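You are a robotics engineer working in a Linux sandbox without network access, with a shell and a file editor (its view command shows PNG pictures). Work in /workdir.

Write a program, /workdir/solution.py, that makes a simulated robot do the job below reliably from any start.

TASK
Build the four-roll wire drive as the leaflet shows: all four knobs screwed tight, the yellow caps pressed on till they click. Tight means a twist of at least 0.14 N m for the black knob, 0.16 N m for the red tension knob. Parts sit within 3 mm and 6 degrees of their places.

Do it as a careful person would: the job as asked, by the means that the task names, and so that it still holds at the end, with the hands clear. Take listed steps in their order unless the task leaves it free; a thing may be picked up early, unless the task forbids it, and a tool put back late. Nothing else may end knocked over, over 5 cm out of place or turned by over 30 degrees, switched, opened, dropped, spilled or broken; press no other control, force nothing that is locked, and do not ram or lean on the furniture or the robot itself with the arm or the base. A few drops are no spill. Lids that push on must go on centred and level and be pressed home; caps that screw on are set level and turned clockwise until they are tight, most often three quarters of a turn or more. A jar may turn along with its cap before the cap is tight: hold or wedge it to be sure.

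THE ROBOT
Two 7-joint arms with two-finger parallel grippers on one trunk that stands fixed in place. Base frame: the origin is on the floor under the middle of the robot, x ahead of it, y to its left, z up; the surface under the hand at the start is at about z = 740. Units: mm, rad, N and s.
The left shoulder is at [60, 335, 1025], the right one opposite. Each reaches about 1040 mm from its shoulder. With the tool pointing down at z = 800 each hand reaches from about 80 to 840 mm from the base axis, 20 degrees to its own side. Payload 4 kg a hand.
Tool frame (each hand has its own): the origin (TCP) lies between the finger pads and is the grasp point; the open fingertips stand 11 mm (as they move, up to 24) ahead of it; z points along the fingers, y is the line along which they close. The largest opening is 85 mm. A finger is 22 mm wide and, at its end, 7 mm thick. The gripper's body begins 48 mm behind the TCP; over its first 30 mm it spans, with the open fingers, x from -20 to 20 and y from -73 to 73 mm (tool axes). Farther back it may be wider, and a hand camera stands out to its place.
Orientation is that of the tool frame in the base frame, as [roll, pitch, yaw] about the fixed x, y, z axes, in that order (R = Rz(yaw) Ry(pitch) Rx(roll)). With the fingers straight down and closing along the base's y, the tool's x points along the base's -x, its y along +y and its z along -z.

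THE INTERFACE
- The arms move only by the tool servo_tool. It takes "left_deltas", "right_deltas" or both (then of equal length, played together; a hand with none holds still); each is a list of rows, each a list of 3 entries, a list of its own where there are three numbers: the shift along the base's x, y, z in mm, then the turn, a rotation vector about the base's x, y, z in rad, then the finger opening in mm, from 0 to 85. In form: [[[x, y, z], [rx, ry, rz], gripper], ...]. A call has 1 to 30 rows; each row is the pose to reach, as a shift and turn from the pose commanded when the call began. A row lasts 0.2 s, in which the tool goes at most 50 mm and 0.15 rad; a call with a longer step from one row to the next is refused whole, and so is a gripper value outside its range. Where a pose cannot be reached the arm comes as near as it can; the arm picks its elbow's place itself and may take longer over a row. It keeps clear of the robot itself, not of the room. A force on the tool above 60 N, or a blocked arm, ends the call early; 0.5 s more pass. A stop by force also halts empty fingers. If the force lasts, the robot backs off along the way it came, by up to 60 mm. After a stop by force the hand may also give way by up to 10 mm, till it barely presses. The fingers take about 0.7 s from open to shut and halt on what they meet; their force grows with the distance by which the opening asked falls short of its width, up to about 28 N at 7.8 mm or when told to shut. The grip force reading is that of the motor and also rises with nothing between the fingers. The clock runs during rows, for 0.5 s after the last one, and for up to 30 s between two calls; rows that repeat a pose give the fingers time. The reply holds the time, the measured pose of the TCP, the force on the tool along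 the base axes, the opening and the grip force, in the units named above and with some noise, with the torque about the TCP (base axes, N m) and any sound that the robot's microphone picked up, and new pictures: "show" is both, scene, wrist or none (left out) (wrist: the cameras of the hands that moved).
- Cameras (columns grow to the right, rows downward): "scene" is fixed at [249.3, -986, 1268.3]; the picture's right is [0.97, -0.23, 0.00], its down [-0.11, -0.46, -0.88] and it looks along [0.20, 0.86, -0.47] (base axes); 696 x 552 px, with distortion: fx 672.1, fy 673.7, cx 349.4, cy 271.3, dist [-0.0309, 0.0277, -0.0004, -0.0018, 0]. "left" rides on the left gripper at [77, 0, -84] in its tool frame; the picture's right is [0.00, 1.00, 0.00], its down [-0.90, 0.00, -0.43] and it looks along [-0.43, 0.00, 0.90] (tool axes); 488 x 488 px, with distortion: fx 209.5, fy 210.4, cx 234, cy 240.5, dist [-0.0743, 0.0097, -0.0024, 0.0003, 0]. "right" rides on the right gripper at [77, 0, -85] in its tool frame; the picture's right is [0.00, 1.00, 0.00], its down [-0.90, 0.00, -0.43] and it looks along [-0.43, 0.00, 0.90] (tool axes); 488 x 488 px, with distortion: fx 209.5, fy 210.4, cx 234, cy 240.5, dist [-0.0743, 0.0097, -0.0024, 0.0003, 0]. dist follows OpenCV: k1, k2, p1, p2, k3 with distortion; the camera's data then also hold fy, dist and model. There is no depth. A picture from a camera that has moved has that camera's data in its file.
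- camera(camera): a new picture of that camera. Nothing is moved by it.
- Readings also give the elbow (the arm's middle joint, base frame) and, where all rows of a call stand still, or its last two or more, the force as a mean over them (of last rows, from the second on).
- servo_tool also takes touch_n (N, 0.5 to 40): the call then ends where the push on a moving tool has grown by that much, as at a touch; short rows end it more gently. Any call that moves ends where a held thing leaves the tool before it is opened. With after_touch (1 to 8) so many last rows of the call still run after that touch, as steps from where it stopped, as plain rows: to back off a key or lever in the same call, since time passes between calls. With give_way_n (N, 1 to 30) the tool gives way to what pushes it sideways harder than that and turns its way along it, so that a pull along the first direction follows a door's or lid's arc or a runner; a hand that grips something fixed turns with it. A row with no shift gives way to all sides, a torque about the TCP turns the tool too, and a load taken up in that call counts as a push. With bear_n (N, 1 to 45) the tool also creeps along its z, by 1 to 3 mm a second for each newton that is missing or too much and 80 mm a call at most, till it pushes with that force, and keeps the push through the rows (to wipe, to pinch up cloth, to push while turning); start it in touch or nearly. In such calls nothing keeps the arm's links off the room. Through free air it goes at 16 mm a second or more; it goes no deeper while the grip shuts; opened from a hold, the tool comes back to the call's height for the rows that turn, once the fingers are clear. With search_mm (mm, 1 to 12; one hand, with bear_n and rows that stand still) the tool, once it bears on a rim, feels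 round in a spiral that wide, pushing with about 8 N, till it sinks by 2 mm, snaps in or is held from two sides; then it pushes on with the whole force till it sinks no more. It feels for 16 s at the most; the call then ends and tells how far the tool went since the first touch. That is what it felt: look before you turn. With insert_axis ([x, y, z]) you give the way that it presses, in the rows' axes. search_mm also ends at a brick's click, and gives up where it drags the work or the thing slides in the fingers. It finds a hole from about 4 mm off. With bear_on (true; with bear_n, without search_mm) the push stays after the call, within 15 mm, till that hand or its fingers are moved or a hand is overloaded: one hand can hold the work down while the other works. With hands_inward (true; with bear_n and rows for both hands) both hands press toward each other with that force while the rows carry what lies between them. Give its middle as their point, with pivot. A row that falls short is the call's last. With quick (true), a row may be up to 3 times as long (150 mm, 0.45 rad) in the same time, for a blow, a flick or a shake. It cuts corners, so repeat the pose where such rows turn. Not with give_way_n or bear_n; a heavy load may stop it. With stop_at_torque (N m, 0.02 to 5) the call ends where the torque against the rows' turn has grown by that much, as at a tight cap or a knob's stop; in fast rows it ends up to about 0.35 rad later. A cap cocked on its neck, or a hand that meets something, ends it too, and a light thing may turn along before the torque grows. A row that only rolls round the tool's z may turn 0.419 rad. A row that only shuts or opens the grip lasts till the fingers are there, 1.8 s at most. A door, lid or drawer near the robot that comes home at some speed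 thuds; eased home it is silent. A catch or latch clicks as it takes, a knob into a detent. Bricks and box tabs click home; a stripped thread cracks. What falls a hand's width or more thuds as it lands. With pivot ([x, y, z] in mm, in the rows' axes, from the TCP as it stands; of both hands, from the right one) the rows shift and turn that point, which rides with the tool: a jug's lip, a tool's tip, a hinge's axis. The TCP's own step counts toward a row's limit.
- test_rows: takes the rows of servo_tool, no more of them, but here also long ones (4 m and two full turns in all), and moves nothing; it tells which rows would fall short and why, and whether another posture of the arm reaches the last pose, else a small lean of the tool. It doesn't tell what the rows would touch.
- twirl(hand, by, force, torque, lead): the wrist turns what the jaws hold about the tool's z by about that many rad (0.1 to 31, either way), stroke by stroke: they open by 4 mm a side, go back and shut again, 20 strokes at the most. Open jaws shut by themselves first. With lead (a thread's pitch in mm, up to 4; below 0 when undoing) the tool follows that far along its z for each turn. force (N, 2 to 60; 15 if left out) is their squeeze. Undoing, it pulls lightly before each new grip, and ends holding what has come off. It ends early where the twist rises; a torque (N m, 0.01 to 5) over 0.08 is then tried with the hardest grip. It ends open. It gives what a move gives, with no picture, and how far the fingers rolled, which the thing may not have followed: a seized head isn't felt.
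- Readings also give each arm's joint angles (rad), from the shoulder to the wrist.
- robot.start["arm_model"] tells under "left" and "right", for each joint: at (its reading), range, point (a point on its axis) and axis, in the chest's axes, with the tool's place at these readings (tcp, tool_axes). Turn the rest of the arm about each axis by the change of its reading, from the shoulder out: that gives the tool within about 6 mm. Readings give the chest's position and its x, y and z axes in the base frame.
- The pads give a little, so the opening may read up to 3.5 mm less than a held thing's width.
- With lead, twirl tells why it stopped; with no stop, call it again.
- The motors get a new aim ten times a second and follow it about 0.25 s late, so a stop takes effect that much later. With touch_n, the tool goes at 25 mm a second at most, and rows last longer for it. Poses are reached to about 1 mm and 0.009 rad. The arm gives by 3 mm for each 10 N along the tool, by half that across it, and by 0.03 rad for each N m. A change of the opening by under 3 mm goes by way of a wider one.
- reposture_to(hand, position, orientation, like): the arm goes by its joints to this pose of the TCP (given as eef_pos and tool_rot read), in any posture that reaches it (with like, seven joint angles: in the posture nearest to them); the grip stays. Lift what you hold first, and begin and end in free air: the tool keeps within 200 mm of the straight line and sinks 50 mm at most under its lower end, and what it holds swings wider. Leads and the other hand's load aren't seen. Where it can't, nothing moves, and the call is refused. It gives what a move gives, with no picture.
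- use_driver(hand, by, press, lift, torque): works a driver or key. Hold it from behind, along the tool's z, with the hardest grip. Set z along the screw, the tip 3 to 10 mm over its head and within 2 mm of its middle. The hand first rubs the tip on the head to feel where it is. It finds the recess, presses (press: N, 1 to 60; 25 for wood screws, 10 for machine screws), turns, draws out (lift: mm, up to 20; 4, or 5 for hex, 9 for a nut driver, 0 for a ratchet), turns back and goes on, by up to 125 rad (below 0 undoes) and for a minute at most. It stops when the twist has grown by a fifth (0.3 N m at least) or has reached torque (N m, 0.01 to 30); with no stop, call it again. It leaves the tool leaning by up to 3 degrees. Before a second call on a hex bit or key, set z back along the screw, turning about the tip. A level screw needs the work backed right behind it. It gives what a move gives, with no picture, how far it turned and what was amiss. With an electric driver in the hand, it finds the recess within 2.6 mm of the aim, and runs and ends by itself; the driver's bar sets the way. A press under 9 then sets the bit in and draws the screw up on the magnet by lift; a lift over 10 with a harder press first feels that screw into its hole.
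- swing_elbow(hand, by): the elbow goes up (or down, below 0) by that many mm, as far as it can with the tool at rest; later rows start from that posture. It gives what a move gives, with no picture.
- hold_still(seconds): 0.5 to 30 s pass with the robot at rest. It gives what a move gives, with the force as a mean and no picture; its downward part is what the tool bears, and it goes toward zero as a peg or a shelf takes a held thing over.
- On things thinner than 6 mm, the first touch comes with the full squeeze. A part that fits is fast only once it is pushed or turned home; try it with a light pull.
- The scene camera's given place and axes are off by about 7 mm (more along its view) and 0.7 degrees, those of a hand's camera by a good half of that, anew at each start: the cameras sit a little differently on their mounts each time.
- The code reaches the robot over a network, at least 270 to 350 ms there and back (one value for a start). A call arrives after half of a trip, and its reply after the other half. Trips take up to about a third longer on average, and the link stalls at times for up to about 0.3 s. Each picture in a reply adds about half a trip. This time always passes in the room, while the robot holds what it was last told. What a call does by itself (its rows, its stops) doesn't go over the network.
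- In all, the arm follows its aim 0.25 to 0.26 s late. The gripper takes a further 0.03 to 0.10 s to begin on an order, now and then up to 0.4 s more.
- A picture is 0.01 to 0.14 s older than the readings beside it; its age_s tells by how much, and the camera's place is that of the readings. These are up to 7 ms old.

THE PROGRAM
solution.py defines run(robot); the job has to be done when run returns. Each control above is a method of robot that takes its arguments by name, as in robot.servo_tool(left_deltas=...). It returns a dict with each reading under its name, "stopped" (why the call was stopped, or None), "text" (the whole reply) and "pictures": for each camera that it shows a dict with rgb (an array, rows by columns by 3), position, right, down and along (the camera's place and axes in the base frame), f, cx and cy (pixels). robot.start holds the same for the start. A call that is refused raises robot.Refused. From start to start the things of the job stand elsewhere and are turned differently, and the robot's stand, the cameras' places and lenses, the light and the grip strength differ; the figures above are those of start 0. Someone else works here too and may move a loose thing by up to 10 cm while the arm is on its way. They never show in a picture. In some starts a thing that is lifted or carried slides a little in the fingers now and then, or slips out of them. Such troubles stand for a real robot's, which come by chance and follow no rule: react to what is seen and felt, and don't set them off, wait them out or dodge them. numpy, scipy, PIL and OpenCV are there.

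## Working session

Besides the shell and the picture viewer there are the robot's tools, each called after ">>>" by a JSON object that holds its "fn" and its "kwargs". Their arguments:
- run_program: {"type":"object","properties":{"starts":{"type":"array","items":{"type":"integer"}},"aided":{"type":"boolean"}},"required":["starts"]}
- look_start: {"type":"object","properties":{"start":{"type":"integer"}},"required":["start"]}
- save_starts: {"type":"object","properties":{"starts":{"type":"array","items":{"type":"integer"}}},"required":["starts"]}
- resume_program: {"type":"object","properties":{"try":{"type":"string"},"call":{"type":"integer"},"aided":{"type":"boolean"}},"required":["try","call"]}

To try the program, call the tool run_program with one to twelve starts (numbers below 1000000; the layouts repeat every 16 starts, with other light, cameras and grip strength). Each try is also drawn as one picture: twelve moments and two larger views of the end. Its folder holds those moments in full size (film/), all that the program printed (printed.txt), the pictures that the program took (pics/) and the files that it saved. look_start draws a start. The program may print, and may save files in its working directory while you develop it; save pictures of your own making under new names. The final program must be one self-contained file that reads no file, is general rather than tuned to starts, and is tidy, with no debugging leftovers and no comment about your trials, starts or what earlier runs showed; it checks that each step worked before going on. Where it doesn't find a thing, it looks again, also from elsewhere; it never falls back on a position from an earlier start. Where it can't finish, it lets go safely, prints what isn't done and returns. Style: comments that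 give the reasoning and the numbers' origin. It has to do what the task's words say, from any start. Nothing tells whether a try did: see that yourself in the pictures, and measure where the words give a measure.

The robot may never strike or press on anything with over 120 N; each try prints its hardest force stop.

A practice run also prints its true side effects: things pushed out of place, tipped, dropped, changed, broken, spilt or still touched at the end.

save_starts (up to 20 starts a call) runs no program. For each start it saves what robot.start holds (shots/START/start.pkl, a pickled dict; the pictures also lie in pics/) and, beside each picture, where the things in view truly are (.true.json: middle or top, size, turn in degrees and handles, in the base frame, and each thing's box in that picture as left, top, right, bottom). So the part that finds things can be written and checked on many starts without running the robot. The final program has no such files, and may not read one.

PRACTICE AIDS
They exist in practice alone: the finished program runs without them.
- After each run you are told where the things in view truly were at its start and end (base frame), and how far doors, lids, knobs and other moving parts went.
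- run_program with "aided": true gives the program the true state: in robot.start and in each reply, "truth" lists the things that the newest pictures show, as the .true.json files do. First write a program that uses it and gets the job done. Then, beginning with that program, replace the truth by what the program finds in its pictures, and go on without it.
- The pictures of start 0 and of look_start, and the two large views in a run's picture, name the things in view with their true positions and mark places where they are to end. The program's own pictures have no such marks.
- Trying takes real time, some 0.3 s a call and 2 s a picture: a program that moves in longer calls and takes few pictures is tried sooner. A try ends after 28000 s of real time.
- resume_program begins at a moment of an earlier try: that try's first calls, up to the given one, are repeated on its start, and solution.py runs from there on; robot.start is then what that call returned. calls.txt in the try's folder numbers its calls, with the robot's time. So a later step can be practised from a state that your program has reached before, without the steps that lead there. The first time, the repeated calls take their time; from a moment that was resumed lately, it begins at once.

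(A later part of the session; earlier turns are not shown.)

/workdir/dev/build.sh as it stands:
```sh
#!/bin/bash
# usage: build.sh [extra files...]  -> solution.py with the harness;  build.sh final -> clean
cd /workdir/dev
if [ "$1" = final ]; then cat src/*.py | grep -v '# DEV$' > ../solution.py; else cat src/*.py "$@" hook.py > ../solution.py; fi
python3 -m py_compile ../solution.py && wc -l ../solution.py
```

```bash
cd /workdir/dev; cat src/10_geometry.py src/20_shapes.py src/30_gripper.py
```

```text
# ---------------------------------------------------------------- geometry
# A pose is a 4 x 4 matrix. Lengths are in mm, angles in rad.

EX, EY, EZ = np.eye(3)


def first(entry):
    return entry[0]


def norm(v):
    return float(np.linalg.norm(v))


def unit(v):
    v = np.asarray(v, float)
    return v / np.maximum(np.linalg.norm(v, axis=-1, keepdims=True), 1e-9)


def wrap(angle, period=2 * np.pi):
    return (angle + period / 2) % period - period / 2


def turn(rotvec):
    return cv2.Rodrigues(np.array(rotvec, float))[0]


def rotvec_of(rot):
    return Rotation.from_matrix(rot).as_rotvec()


def angle_between(a, b):
    return float(np.arccos(np.clip(unit(a) @ unit(b), -1, 1)))


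def swing(a, b):
    """The shortest turn that takes direction a to direction b."""
    axis = np.cross(a, b)
    if norm(axis) < 1e-9:
        axis = np.cross(a, EX if abs(unit(a)[0]) < 0.9 else EY)
    return turn(unit(axis) * angle_between(a, b))


def pose_of(place=(0, 0, 0), rot=np.eye(3)):
    pose = np.eye(4)
    pose[:3, :3], pose[:3, 3] = rot, place
    return pose


def inverse(pose):
    return pose_of(-pose[:3, :3].T @ pose[:3, 3], pose[:3, :3].T)


def apply(pose, points):
    return np.asarray(points, float) @ pose[:3, :3].T + pose[:3, 3]


def moved(pose, shift=(0, 0, 0), rot=np.eye(3)):
    """The pose shifted, and turned about its own origin, in base axes."""
    return pose_of(pose[:3, 3] + shift, rot @ pose[:3, :3])


def turned_about(pose, point, rot):
    return pose_of(point, rot) @ moved(pose, -point)


def at_height(pose, z):
    return moved(pose, EZ * (z - pose[2, 3]))


def tilt_of(pose):
    return angle_between(pose[:3, 2], EZ)


def yaw_of(pose):
    return np.arctan2(pose[1, 0], pose[0, 0])


def apart(a, b):
    """How far two poses differ: in place (mm) and in turn (rad)."""
    return np.array([norm((a - b)[:3, 3]), norm(rotvec_of(a[:3, :3] @ b[:3, :3].T))])


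def lattice(xs, ys, zs):
    return np.stack(np.meshgrid(xs, ys, zs, indexing="ij"), -1).reshape(-1, 3).astype(float)


class Solid:
    """A convex body: an outline, scaled to a list of (z, scale) levels."""

    def __init__(self, outline, levels, colour, at=(0, 0), spacing=2.0):
        self.colour = colour
        n, m = len(outline), len(levels)
        grid = np.array([np.c_[outline * s + at, np.full(n, z)] for z, s in levels])
        self.corners = grid.reshape(-1, 3)
        along = np.roll(grid, -1, 1) - grid
        sides = unit(np.cross(along[:-1], grid[1:] - grid[:-1])).reshape(-1, 3)
        self.normals = np.vstack([sides, -EZ, EZ])
        anchors = np.vstack([grid[:-1].reshape(-1, 3), grid[0, 0], grid[-1, 0]])
        self.offsets = np.sum(self.normals * anchors, 1)
        edges = []
        for j, k in itertools.product(range(m), range(n)):
            below = (j - 1) * n + k if j else len(sides)
            above = j * n + k if j < m - 1 else len(sides) + 1
            edges.append((grid[j, k], along[j, k], below, above))
            if j < m - 1:
                edges.append((grid[j, k], grid[j + 1, k] - grid[j, k], above, j * n + (k - 1) % n))
        points, tangents, faces = [], [], []
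        for start, span, a, b in edges:
            count = int(norm(span) / spacing + 0.63) or 1
            points += [start + span * (i + 0.5) / count for i in range(count)]
            tangents += [unit(span)] * count
            faces += [(a, b)] * count
        self.points, self.tangents, self.faces = map(np.array, (points, tangents, faces))
        pairs = self.normals[self.faces]
        self.outward = unit(pairs.sum(1))
        self.sharp = np.sum(pairs[:, 0] * pairs[:, 1], 1) < 0.3
        self.middle = self.corners.mean(0)
        self.radius = np.linalg.norm(self.corners - self.middle, axis=1).max()

    def entry(self, eye, points):
        """Where the rays from eye enter the body (1 is at the point), else inf."""
        rays = points - eye
        result = np.full(len(rays), np.inf)
        near = np.linalg.norm(np.cross(unit(rays), self.middle - eye), axis=1) < self.radius
        slope = rays[near] @ self.normals.T
        slope[np.abs(slope) < 1e-9] = 1e-9
        t = (self.offsets - self.normals @ eye) / slope
        enters = np.where(slope < 0, t, 0).max(1)
        leaves = np.where(slope > 0, t, np.inf).min(1)
        result[near] = np.where(enters < leaves, enters, np.inf)
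        return result


def circle(n=24):
    angles = np.arange(n) * 2 * np.pi / n
    return np.c_[np.cos(angles), np.sin(angles)]


def rectangle(length, width):
    return np.array([[1, 1], [-1, 1], [-1, -1], [1, -1]]) * [length / 2, width / 2]


def lathe(levels, colour, at=(0, 0), n=24):
    """A turned body from (z, radius) levels."""
    return Solid(circle(n), levels, colour, at)


def block(length, width, low, high, colour, at=(0, 0), spacing=2.0):
    return Solid(rectangle(length, width), [(low, 1), (high, 1)], colour, at, spacing)


# ------------------------------------------------------------------ the kit
# Sizes were measured by fitting these shapes to close pictures. The plate's
# frame lies in the middle of its top face, x toward the pressure arms.

BENCH_Z = 740       # from the task; only a first guess, the pictures refine it
BENCH_DROP = 60     # the bench lies this far below the plate's top,
BOARD_DROP = 50     # and the wooden board under the plate this far
PLATE_SIZE = (120, 250)

SHAFTS = [(-10.35, 45), (-10.35, -45)]
PINION_PIN = (-24, 0)
END_SOCKETS = [(10.1, 82), (10.1, -82)]
MID_SOCKET = (10.1, 0)
PIVOTS = [(30.5, 13), (30.5, -13)]
AXLES = [(30.5, 45), (30.5, -45)]
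STUDS = [(30.5, 104), (30.5, -104)]
BOLTS = list(itertools.product((52.5, -50), (110.4, -110.4)))

PLATE = [
    block(119.2, 248.9, -8, 0, "blue", spacing=4.1),    # inside its rounded edge
    block(19.5, 30.4, 0, 6.6, "steel", MID_SOCKET),
    lathe([(0, 4), (13.7, 4), (16.7, 2.2)], "steel", PINION_PIN),
    *(block(19.5, 21.6, 0, 6.6, "steel", at) for at in END_SOCKETS),
    *(lathe([(0, 5), (23.2, 5), (24.2, 4)], "steel", at) for at in SHAFTS),
    *(lathe([(24.2, 3), (32.1, 3), (33.6, 1.8)], "steel", at) for at in SHAFTS),
    *(lathe([(0, 4), (15.6, 4), (18.6, 2.2)], "steel", at) for at in PIVOTS),
    *(lathe([(0, 4), (11.1, 4), (12.1, 3.2)], "steel", at) for at in STUDS),
    *(lathe([(12.1, 3), (22, 3), (23.5, 1.8)], "steel", at) for at in STUDS),
    *(lathe([(0, 4), (3, 4)], "steel", at, 12) for at in BOLTS),
]
LETTERING = block(10, 51, -1, 0, "white", (-51, 70))


def hole(radius, z, at=(0, 0)):
    """The mouth of a hole, as a thin patch on a face."""
    return lathe([(z - 0.1, radius), (z + 0.1, radius)], "hole", at, 16)


def disc(radius, bore, colour):
    return [lathe([(0, radius), (12, radius)], colour, n=48), hole(bore, 12)]


def seats(places, z, yaw=0.0):
    return [pose_of((x, y, z), turn(EZ * np.copysign(yaw, y))) for x, y in places]


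QUARTER = np.pi / 2
ACROSS, ALONG = (QUARTER, -QUARTER), (0.0, np.pi)   # headings at which the pads close along x, y


@dataclass(eq=False)
class Handle:
    """Where a part may be gripped."""
    width: float        # between the pads
    band: tuple         # from the fingertips up to its top: the heights that the pads touch
    headings: tuple = ()    # of the hand, in the part's frame; any will do if it is round
    at: tuple = (0, 0)
    floor: float = 0    # what the fingers must stay above


@dataclass(eq=False)
class Kind:
    """A kind of part. Its frame lies in the middle of its foot."""
    name: str
    solids: list
    handles: list
    seats: list         # where parts of this kind end, in the plate's frame
    entry: float        # how far over its seat it first meets its pin or socket
    headings: tuple     # of the hand over the seat, at which the fingers miss the neighbours
    drop: float = 0     # how far it slides home by itself, since a neighbour stops the fingers
    period: float = 0   # the turn about z after which it is as before; 0 if it is round
    two_sided: bool = False     # either end may be up
    clicks: bool = False
    twist: float = 0.0          # N m, from the task

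    @cached_property
    def points(self):
        """Points along all its edges."""
        return np.vstack([np.vstack([solid.corners, solid.points])
                          for solid in self.solids if solid.colour != "hole"])

    @cached_property
    def middle(self):
        return EZ * self.points[:, 2].max() / 2

    def form(self, pose):
        """Its reach in 26 directions, and its axis: alike for poses in which it looks alike."""
        solids = self.solids[:1] if self.two_sided else self.solids
        reaches = [(apply(pose, solid.corners) @ lattice(*[(-1, 0, 1)] * 3).T).max(0)
                   for solid in solids]
        return np.hstack([*reaches, 10 * pose[:3, 2] * (not self.two_sided)])


# In the order of the leaflet's steps 2 to 9.
KINDS = [
    Kind("white gear", disc(26.2, 5.3, "white"), [Handle(50.3, (3, 12))],
         seats(SHAFTS, 0), 33.6, ACROSS, two_sided=True),
    Kind("brass pinion", disc(21, 4.3, "brass"), [Handle(41, (3, 12))],
         seats([PINION_PIN], 0), 16.7, ACROSS, drop=5, two_sided=True),
    Kind("brass wire guide", [block(15, 13, 0, 36, "brass")],
         [Handle(13.3, (18, 36), ALONG), Handle(15.3, (18, 36), ACROSS)],
         seats(END_SOCKETS, 0, QUARTER), 6.6, ACROSS + ALONG, period=np.pi, two_sided=True),
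    Kind("white wire guide", [block(24, 13, 0, 36, "white")],
         [Handle(13.3, (21, 36), ALONG), Handle(24.3, (21, 36), ACROSS)],
         seats([MID_SOCKET], 0, QUARTER), 6.6, ACROSS + ALONG, period=np.pi, two_sided=True),
    Kind("pressure arm",
         [block(112, 19, 0, 12, "steel"), lathe([(12, 4), (31, 4), (34, 2.2)], "pin", (-13.5, 0)),
          hole(4.3, 12, (45.5, 0)), hole(4.3, 12, (-45.5, 0))],
         [Handle(19, (3, 12), ALONG), Handle(8, (15, 31), at=(-13.5, 0), floor=12)],
         seats([(30.5, 58.5), (30.5, -58.5)], 0, QUARTER), 23.5, ACROSS, drop=10, period=2 * np.pi),
    Kind("grooved drive roll", disc(20, 5.3, "steel"), [Handle(40, (3, 12))],
         seats(SHAFTS, 12), 21.6, ACROSS, two_sided=True),
    Kind("black pressure roll", disc(19.8, 4.3, "black"), [Handle(39.3, (3, 12))],
         seats(AXLES, 12), 22, ALONG, drop=5, two_sided=True),
    Kind("yellow axle cap", [lathe([(0, 7.9), (15.6, 7.6)], "yellow")], [Handle(16, (6, 16))],
         seats(AXLES, 24), 10, ACROSS + ALONG, clicks=True),
    Kind("black knob",
         [lathe([(7.2, 12), (10.5, 14.4), (21.5, 14.4), (24, 12.6)], "black", n=6),
          lathe([(0, 7.4), (7.2, 7.4)], "brass"), hole(3.3, 0)], [Handle(26.7, (10, 24))],
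         seats(SHAFTS, 24), 9.6, (), twist=0.14),
    Kind("red tension knob",
         [lathe([(28, 10.7), (29, 11.7), (45, 11.7), (46, 10.7)], "red"),
          lathe([(0, 8), (28, 8)], "red")], [Handle(22.8, (30, 46))],
         seats(STUDS, 12), 11.5, (), twist=0.16),
]


@dataclass(eq=False)
class Part:
    kind: Kind
    pose: np.ndarray
    views: list = field(default_factory=list)   # those that show it where it lies now,
    merit: float = 0                            # and how well

    @property
    def middle(self):
        return apply(self.pose, self.kind.middle)

    def sits_on(self, seat):
        """Whether it is on a seat, if not yet pressed or screwed home."""
        lowered = at_height(self.pose, seat[2, 3])
        return (abs(self.pose[2, 3] - seat[2, 3]) < min(self.kind.entry - 1, 9)
                and np.allclose(self.kind.form(lowered), self.kind.form(seat), rtol=0, atol=5))

    def overlaps(self, other):
        """Whether its middle lies within 3 mm of the other's outline, seen from above."""
        outline = cv2.convexHull(np.float32(apply(other.pose, other.kind.points)[:, :2]))
        return cv2.pointPolygonTest(outline, self.middle[:2].tolist(), True) > -3


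# -------------------------------------------------------------- the gripper
# Its shape in the tool frame, after the task's figures and the pictures.

WIDE_OPEN, PAD_WIDTH = 85, 22
CAMERA = pose_of((76.85, 0, -84.35), turn(-0.4436 * EY) @ turn(np.pi / 2 * EZ))


def fingertip(gap):
    """How far the fingertips stand ahead of the TCP: they ride on 57.5 mm links."""
    return np.sqrt(57.5 ** 2 - (gap / 2 - 5.5) ** 2) - 33


@lru_cache(maxsize=None)
def finger_pieces(gap):
    """Points on the convex pieces of both fingers and of the palm."""
    pad = lattice(np.linspace(-11, 11, 7), (0, 4, 8), (0, 5, 10, 19, 28, 37))
    knuckle = [(x, y, z) for x in (-14, 0, 14)
               for y, z in ((6, 22), (12, 22), (17, 29), (22, 36), (31, 48), (31, 60), (6, 48))]
    links = [(x, y, z) for x in (-20, 0, 20)
             for y, z in ((1, 40), (13, 39), (24, 60), (24, 75), (-1, 48))]
    pieces = [(np.array(piece) * (1, 1, -1) + (0, gap / 2, fingertip(gap))) * (1, side, 1)
              for piece in (pad, knuckle, links) for side in (1, -1)]
    return pieces + [lattice((-30, 0, 30), (-40, -20, 0, 20, 40), (-48, -75))]


@lru_cache(maxsize=None)
def hand_points(gap):
    """Points all over the hand, with its camera and the wrist, to test for room."""
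    wrist = [np.c_[46 * circle(12), np.full(12, z)] for z in (-90, -140, -200, -260, -320)]
    camera = lattice((60, 85, 112), (-26, 0, 26), (-68, -115))
    bulge = lattice((85,), (-45, 0, 45), (-130, -170))
    box = lattice((-64,), (-20, 0, 20), (-72, -105, -135))      # opposite the camera
    return np.vstack([*finger_pieces(gap), *wrist, camera, bulge, box])
```

```bash
cd /workdir/dev; cat src/40_vision.py
```

```text
# ------------------------------------------------------------------- vision

BLUE = np.array([77, 99, 112.0])    # each camera is balanced to see the plate in this hue

# Colours as measured in balanced pictures: mean and spread of redness, yellowness and
# brightness, and the surfaces that may look so. Metal mirrors the room, black has a sheen.
PALETTE = [
    ((0.16, 0.24, 5.05), (0.04, 0.028, 0.25), dict(wood=1, bench=1)),
    ((0.2, 0.2, 4.45), (0.03, 0.035, 0.2), dict(wood=1, bench=1)),
    ((0.01, 0.24, 4.8), (0.05, 0.025, 0.25), dict(wood=0.5, green=1, bench=1)),
    ((-0.15, 0.24, 4.75), (0.045, 0.035, 0.3), dict(green=1, bench=1)),
    ((-0.08, 0.16, 4.2), (0.04, 0.04, 0.22), dict(green=1, bench=1)),
    ((-0.22, 0.0, 4.6), (0.05, 0.03, 0.35), dict(blue=1)),
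    ((0.22, 0.58, 4.9), (0.1, 0.08, 0.35), dict(brass=1, yellow=0.7)),
    ((0.34, 0.43, 4.2), (0.05, 0.09, 0.22), dict(brass=1, yellow=0.5)),
    ((0.16, 0.9, 5.1), (0.08, 0.12, 0.35), dict(brass=0.7, yellow=1)),
    ((0.02, 0.55, 5.2), (0.05, 0.12, 0.2), dict(brass=0.9, yellow=1)),
    ((-0.01, 0.32, 5.2), (0.035, 0.06, 0.13), dict(brass=0.9, yellow=1)),
    ((0.92, -0.35, 4.25), (0.13, 0.1, 0.35), dict(red=1)),
    ((0.02, 0.06, 5.35), (0.03, 0.028, 0.15), dict(white=1, steel=0.9, pin=0.6)),
    ((0.07, 0.12, 4.8), (0.04, 0.03, 0.28), dict(white=1, steel=0.8, pin=1, black=0.2)),
    ((0.02, 0.02, 5.1), (0.04, 0.03, 0.22), dict(white=0.9, steel=1, pin=1, black=0.3)),
    ((0.05, 0.0, 4.6), (0.045, 0.035, 0.15), dict(white=0.5, steel=1, pin=1, black=0.8)),
    ((0.07, -0.02, 4.1), (0.05, 0.045, 0.22), dict(white=0.2, steel=0.5, pin=1, black=1)),
]
SURFACES = sorted({surface for _, _, surfaces in PALETTE for surface in surfaces} | {"hole"})


def traits(rgb):
    """Redness, yellowness and brightness."""
    r, g, b = np.moveaxis(np.log(np.float32(rgb) + 10), -1, 0)
    return np.array([r - g, g - b - (r - g) / 2, g])


def sample(image, pixels, how=cv2.INTER_LINEAR):
    grid = np.float32(pixels).reshape(-1, pixels.shape[-2], 2)
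    return cv2.remap(image, grid, None, how).reshape(pixels.shape[:-1] + image.shape[2:])


class View:
    """One picture of a hand's camera."""

    def __init__(self, picture, hand):
        self.picture, self.hand, self.gap = picture, hand, round(hand.gap)
        axes = np.column_stack([picture[name] for name in ("right", "down", "along")])
        self.given = pose_of(picture["position"], turn(rotvec_of(axes)))
        self.tool = self.given @ inverse(CAMERA)
        self.focal = np.array([picture["f"], picture["fy"]])
        self.centre = np.array([picture["cx"], picture["cy"]])

    @property
    def pose(self):
        return self.given @ self.hand.mount

    @property
    def eye(self):
        return self.pose[:3, 3]

    def project(self, points):
        """Pixels of base-frame points, by OpenCV's lens model."""
        local = (points - self.eye) @ self.pose[:3, :3]
        x, y = np.clip(local[..., :2] / np.maximum(local[..., 2:], 1), -3, 3).T
        k1, k2, p1, p2, k3 = self.picture["dist"]
        r = x * x + y * y
        radial = 1 + r * (k1 + r * (k2 + r * k3))
        bent = [x * radial + 2 * p1 * x * y + p2 * (r + 2 * x * x),
                y * radial + 2 * p2 * x * y + p1 * (r + 2 * y * y)]
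        return np.array(bent).T * self.focal + self.centre

    def on_level(self, pixels, z):
        """Where the rays through these pixels meet the level z."""
        bent = ((pixels - self.centre) / self.focal).reshape(-1, 1, 2)
        flat = cv2.undistortPoints(bent, np.eye(3), np.array(self.picture["dist"]))[:, 0]
        rays = np.c_[flat, np.ones(len(flat))] @ self.pose[:3, :3].T
        return self.eye + rays * (z - self.eye[2]) / np.minimum(rays[:, 2:], -0.01)

    def fill(self, canvas, points, value, origin=(0, 0)):
        """Paints the convex hull of the points, placed to a sixteenth of a pixel."""
        pixels = np.round((self.project(points) - origin) * 16).astype(np.int32)
        cv2.fillConvexPoly(canvas, cv2.convexHull(pixels), value, cv2.LINE_8, 4)

    @cached_property
    def clear(self):
        """1 where the hand's own fingers do not hide the room."""
        mask = np.ones(self.picture["rgb"].shape[:2], np.uint8)
        for piece in finger_pieces(self.gap):
            self.fill(mask, apply(self.tool, piece), 0)
        return cv2.erode(mask, np.ones((5, 5)), borderValue=0, borderType=cv2.BORDER_CONSTANT)

    def sees(self, pixels):
        return sample(self.clear, pixels, cv2.INTER_NEAREST) > 0

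    @cached_property
    def layers(self):
        """For each surface, how much each pixel looks like it (0 to 255)."""
        seen = traits(self.picture["rgb"] * self.hand.gain)
        likely = np.array([sum(((trait - m) / s) ** 2 for trait, m, s in zip(seen, mean, spread))
                           for mean, spread, _ in self.hand.palette])
        likely = (1 + likely / 4) ** -4     # heavy tails, for the blends along edges
        looks = np.float32([[surfaces.get(surface, 0.7 if surface == "hole" else 0)
                             for _, _, surfaces in self.hand.palette] for surface in SURFACES])
        return np.uint8(np.tensordot(looks, likely / likely.sum(0), 1) * 255)

    def blind_to(self, known):
        """This view without the colours that the known (solid, pose) pairs account for."""
        due = np.zeros_like(self.layers)
        for solid, pose in known:
            self.fill(due[SURFACES.index(solid.colour)], apply(pose, solid.corners), 1)
        explained = np.max(self.layers * ndimage.maximum_filter(due, (1, 3, 3)), 0)
        view = copy(self)
        view.layers = self.layers - np.minimum(self.layers, explained)
        return view

    def likeness(self, surfaces, pixels):
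        """How much the pixels look like the surfaces with these indices (0 to 1)."""
        _, rows, columns = self.layers.shape
        stacked = pixels + np.multiply.outer(surfaces, (0, rows))
        return sample(self.layers.reshape(-1, columns), stacked) / 255


class Edges:
    """Points on the outlines and creases of a shape, as far as a view shows them.

    Screens are (solid, pose) pairs that may stand in the way.
    """

    def __init__(self, solids, pose, view, screens=()):
        eye = apply(inverse(pose), view.eye)
        found = []
        for solid in solids:
            facing = (solid.normals @ eye > solid.offsets)[solid.faces]
            outline = facing[:, 0] != facing[:, 1]
            keep = np.flatnonzero(outline | facing.all(1) & solid.sharp)
            for other in solids:
                if other is not solid:      # an edge vanishes even in front of its own colour
                    t = other.entry(eye, solid.points[keep])
                    keep = keep[np.isinf(t) if other.colour == solid.colour else t > 0.995]
            found.append((solid.points[keep], solid.tangents[keep], solid.outward[keep],
                          np.full(len(keep), SURFACES.index(solid.colour)), outline[keep]))
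        points, tangents, outward, surfaces, outline = map(np.concatenate, zip(*found))
        world = apply(pose, [points, points + 0.1 * tangents, points + 0.1 * outward])
        pixels, ahead, beside = view.project(world)
        normals = unit(ahead - pixels)[:, ::-1] * (1, -1)
        normals *= np.sign(np.sum(normals * (beside - pixels), 1, keepdims=True))
        keep = view.sees(pixels)
        for solid, place in screens:
            back = inverse(place)
            keep &= solid.entry(apply(back, view.eye), apply(back, world[0])) > 0.99
        self.view, self.count = view, keep.sum()
        self.points, self.pixels, self.normals, self.surfaces, self.outline = (
            array[keep] for array in (world[0], pixels, normals, surfaces, outline))

    def pulls(self):
        """By how many pixels each edge moves outward for a mm along each base axis."""
        nudged = self.view.project(self.points + 0.1 * np.eye(3)[:, None])
        return np.sum((nudged - self.pixels) * self.normals, 2).T / 0.1

    def contrasts(self, shifts):
        """For each shift of the shape, how much its colour falls off across its outline."""
        view, middle = self.view, self.points.mean(0)
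        pixels = self.pixels + (view.project(middle + shifts) - view.project(middle))[:, None]
        inner, outer = (view.likeness(self.surfaces, pixels + way * self.normals)
                        for way in (-2, 2))
        return (inner - 0.7 * outer) @ self.outline

    def offsets(self, reach):
        """How far along each normal the picture's edge lies (pixels), and how sure it is."""
        steps = np.arange(-reach - 2, reach + 2.01, 0.5)
        pixels = self.pixels + self.normals * steps[:, None, None]
        rgb = sample(self.view.picture["rgb"], pixels, cv2.INTER_CUBIC) * self.view.hand.gain
        slope = rgb[2:] - rgb[:-2]
        # A change of hue counts for more than one of brightness, which shadows also make.
        strength = np.linalg.norm(slope - 0.6 * slope.mean(2, keepdims=True), axis=2)
        before, here, after = strength[1:-3], strength[2:-2], strength[3:-1]
        own = self.view.likeness(self.surfaces, pixels)
        suits = (0.25 + own[:-6]) * (1.25 - own[6:] * self.outline)
        near = np.exp(-0.5 * (steps[3:-3, None] / reach) ** 2)
        best = np.argmax(here * suits * near * (here >= np.maximum(before, after)), 0)
        before, here, after, level = (array[best, np.arange(self.count)]
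                                      for array in (before, here, after, rgb[3:-3, :, 1]))
        peak = np.clip((before - after) / np.minimum(before - 2 * here + after, -1e-6), -1, 1)
        return steps[3:-3][best] + peak / 4, np.minimum(here / (4 + 0.08 * level), 1)


def shown_edges(solids, pose, views, screens):
    found = (Edges(solids, pose, view, screens) for view in views)
    return [edges for edges in found if edges.count]


def slide(solids, pose, views, shifts, screens=()):
    """The pose, moved by that one of the shifts which suits the colours best."""
    total = sum(edges.contrasts(shifts) for edges in shown_edges(solids, pose, views, screens))
    return moved(pose, shifts[np.argmax(total - 0.01 * np.linalg.norm(shifts, axis=1))])


def fit(solids, pose, views, spread, reaches, axes=np.eye(3), screens=(), hands=()):
    """The pose, near the given one, whose edges match the views best.

    Spread is how far the pose may be off: three shifts and three turns, along
    the given axes. Each reach (pixels) is one round of searching for edges.
    The camera mounts of the listed hands are fitted along with the pose.
    """
    spread = np.r_[spread, [4, 4, 4, 0.01, 0.01, 0.01] * len(hands)]    # the task's figures
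    stiffness = 1 / np.maximum(spread, 1e-5) ** 2
    total = np.zeros(len(spread))
    for reach in reaches:
        middle = apply(pose, solids[0].middle)
        found = []
        for edges in shown_edges(solids, pose, views, screens):
            pulls, view = edges.pulls(), edges.view
            columns = [pulls @ axes, np.cross(edges.points - middle, pulls) @ axes]
            for hand in hands:
                seen = -view.pose[:3, :3] * (hand is view.hand)
                columns += [pulls @ seen, np.cross(edges.points - view.eye, pulls) @ seen]
            found.append((np.hstack(columns), *edges.offsets(reach)))
        if not found:
            break
        slopes, offsets, sure = map(np.concatenate, zip(*found))
        step = np.zeros(len(spread))
        for scale in reach * np.array([1, 0.5, 0.3, 0.2, 0.2, 0.2]):    # outliers fade out
            weighted = slopes.T * sure / (1 + ((offsets - slopes @ step) / scale) ** 2)
            step = np.linalg.solve(weighted @ slopes + np.diag(stiffness),
                                   weighted @ offsets - stiffness * total)
        total += step
        pose = pose_of(middle + axes @ step[:3], turn(axes @ step[3:6])) @ moved(pose, -middle)
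        for hand, change in zip(hands, step[6:].reshape(-1, 6)):
            hand.mount = hand.mount @ pose_of(change[:3], turn(change[3:]))
    return pose


@dataclass(order=True)
class Match:
    """How well a shape at a pose accounts for some views."""
    merit: float    # ranks rivals: the area (mm^2) explained, with a bonus for each edge found
    colour: float   # the share of its area that has its colour
    edges: float    # the share of its edges that the views show
    pose: np.ndarray = field(compare=False)
    kind: Kind = field(compare=False)

    @property
    def good(self):
        return self.colour > 0.4 and self.edges > 0.3 and self.colour + self.edges > 0.9


def bore_sign(pose, view):
    """Above 0 if a view shows the dark bore in the foot of a cap, below 0 if it is missing."""
    sight = unit(apply(inverse(pose), view.eye))
    pixels = view.project(apply(pose, np.outer((-6, -1, 1, 6), unit(np.cross(sight, EZ)))))
    if sight[2] > -0.3 or not view.sees(pixels).all():
        return 0
    light = np.log(sample(view.picture["rgb"], pixels).sum(1) + 10.0)
    return -sight[2] * (min(light @ (0.5, -0.5, -0.5, 0.5), 0.4) - 0.13)


def judge(kind, pose, views, screens=(), backdrop=None):
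    """The Match of a part. Backdrop tells which pixels would show something else without it."""
    solids = kind.solids
    merit, colours, hits = 0, [[0]], [[0]]
    for edges in shown_edges(solids, pose, views, screens):
        view = edges.view
        offsets, sure = edges.offsets(2)
        hits.append(sure * np.exp(-(offsets / 0.9) ** 2))
        corners = view.project(apply(pose, np.vstack([solid.corners for solid in solids])))
        low, high = np.int32(np.clip([corners.min(0) - 1, corners.max(0) + 2], 0, len(view.clear)))
        labels = np.zeros((high - low)[::-1], np.uint8)
        for solid in sorted(solids, key=lambda solid: -norm(apply(pose, solid.middle) - view.eye)):
            if solid.colour != "hole":
                view.fill(labels, apply(pose, solid.corners), SURFACES.index(solid.colour) + 1, low)
        labels *= view.clear[low[1]:high[1], low[0]:high[0]]
        pixels = np.argwhere(labels)[:, ::-1] + low
        own = view.layers[labels[labels > 0] - 1, pixels[:, 1], pixels[:, 0]] / 255
        colours.append(own)
        telling = backdrop(view, pixels) if backdrop and len(pixels) else True
        area = ((view.eye[2] - BENCH_Z) / view.focal[0]) ** 2      # of a pixel
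        merit += area * np.sum(own - np.where(telling, 0.4, 0.75)) + 4 * np.sum(hits[-1] - 0.3)
        if kind.clicks:
            merit += 500 * bore_sign(pose, view)
    return Match(merit / max(len(views), 1), np.concatenate(colours).mean(),
                 np.concatenate(hits).mean(), pose, kind)
```

```bash
cd /workdir/dev; ./build.sh; tail -30 ../solution.py | head -5
```

```text
1964 ../solution.py
    def _save(s, name, kw, r):
        q = dict(r)
        q['pictures'] = {c: {k: v for k, v in p.items() if k != 'rgb'} | {'png': cv2.imencode('.png', p['rgb'], [cv2.IMWRITE_PNG_COMPRESSION, 1])[1]} for c, p in (r.get('pictures') or {}).items()}
        _pk.dump((name, kw, q), s._f); s._f.flush()
    def __getattr__(s, name):
```

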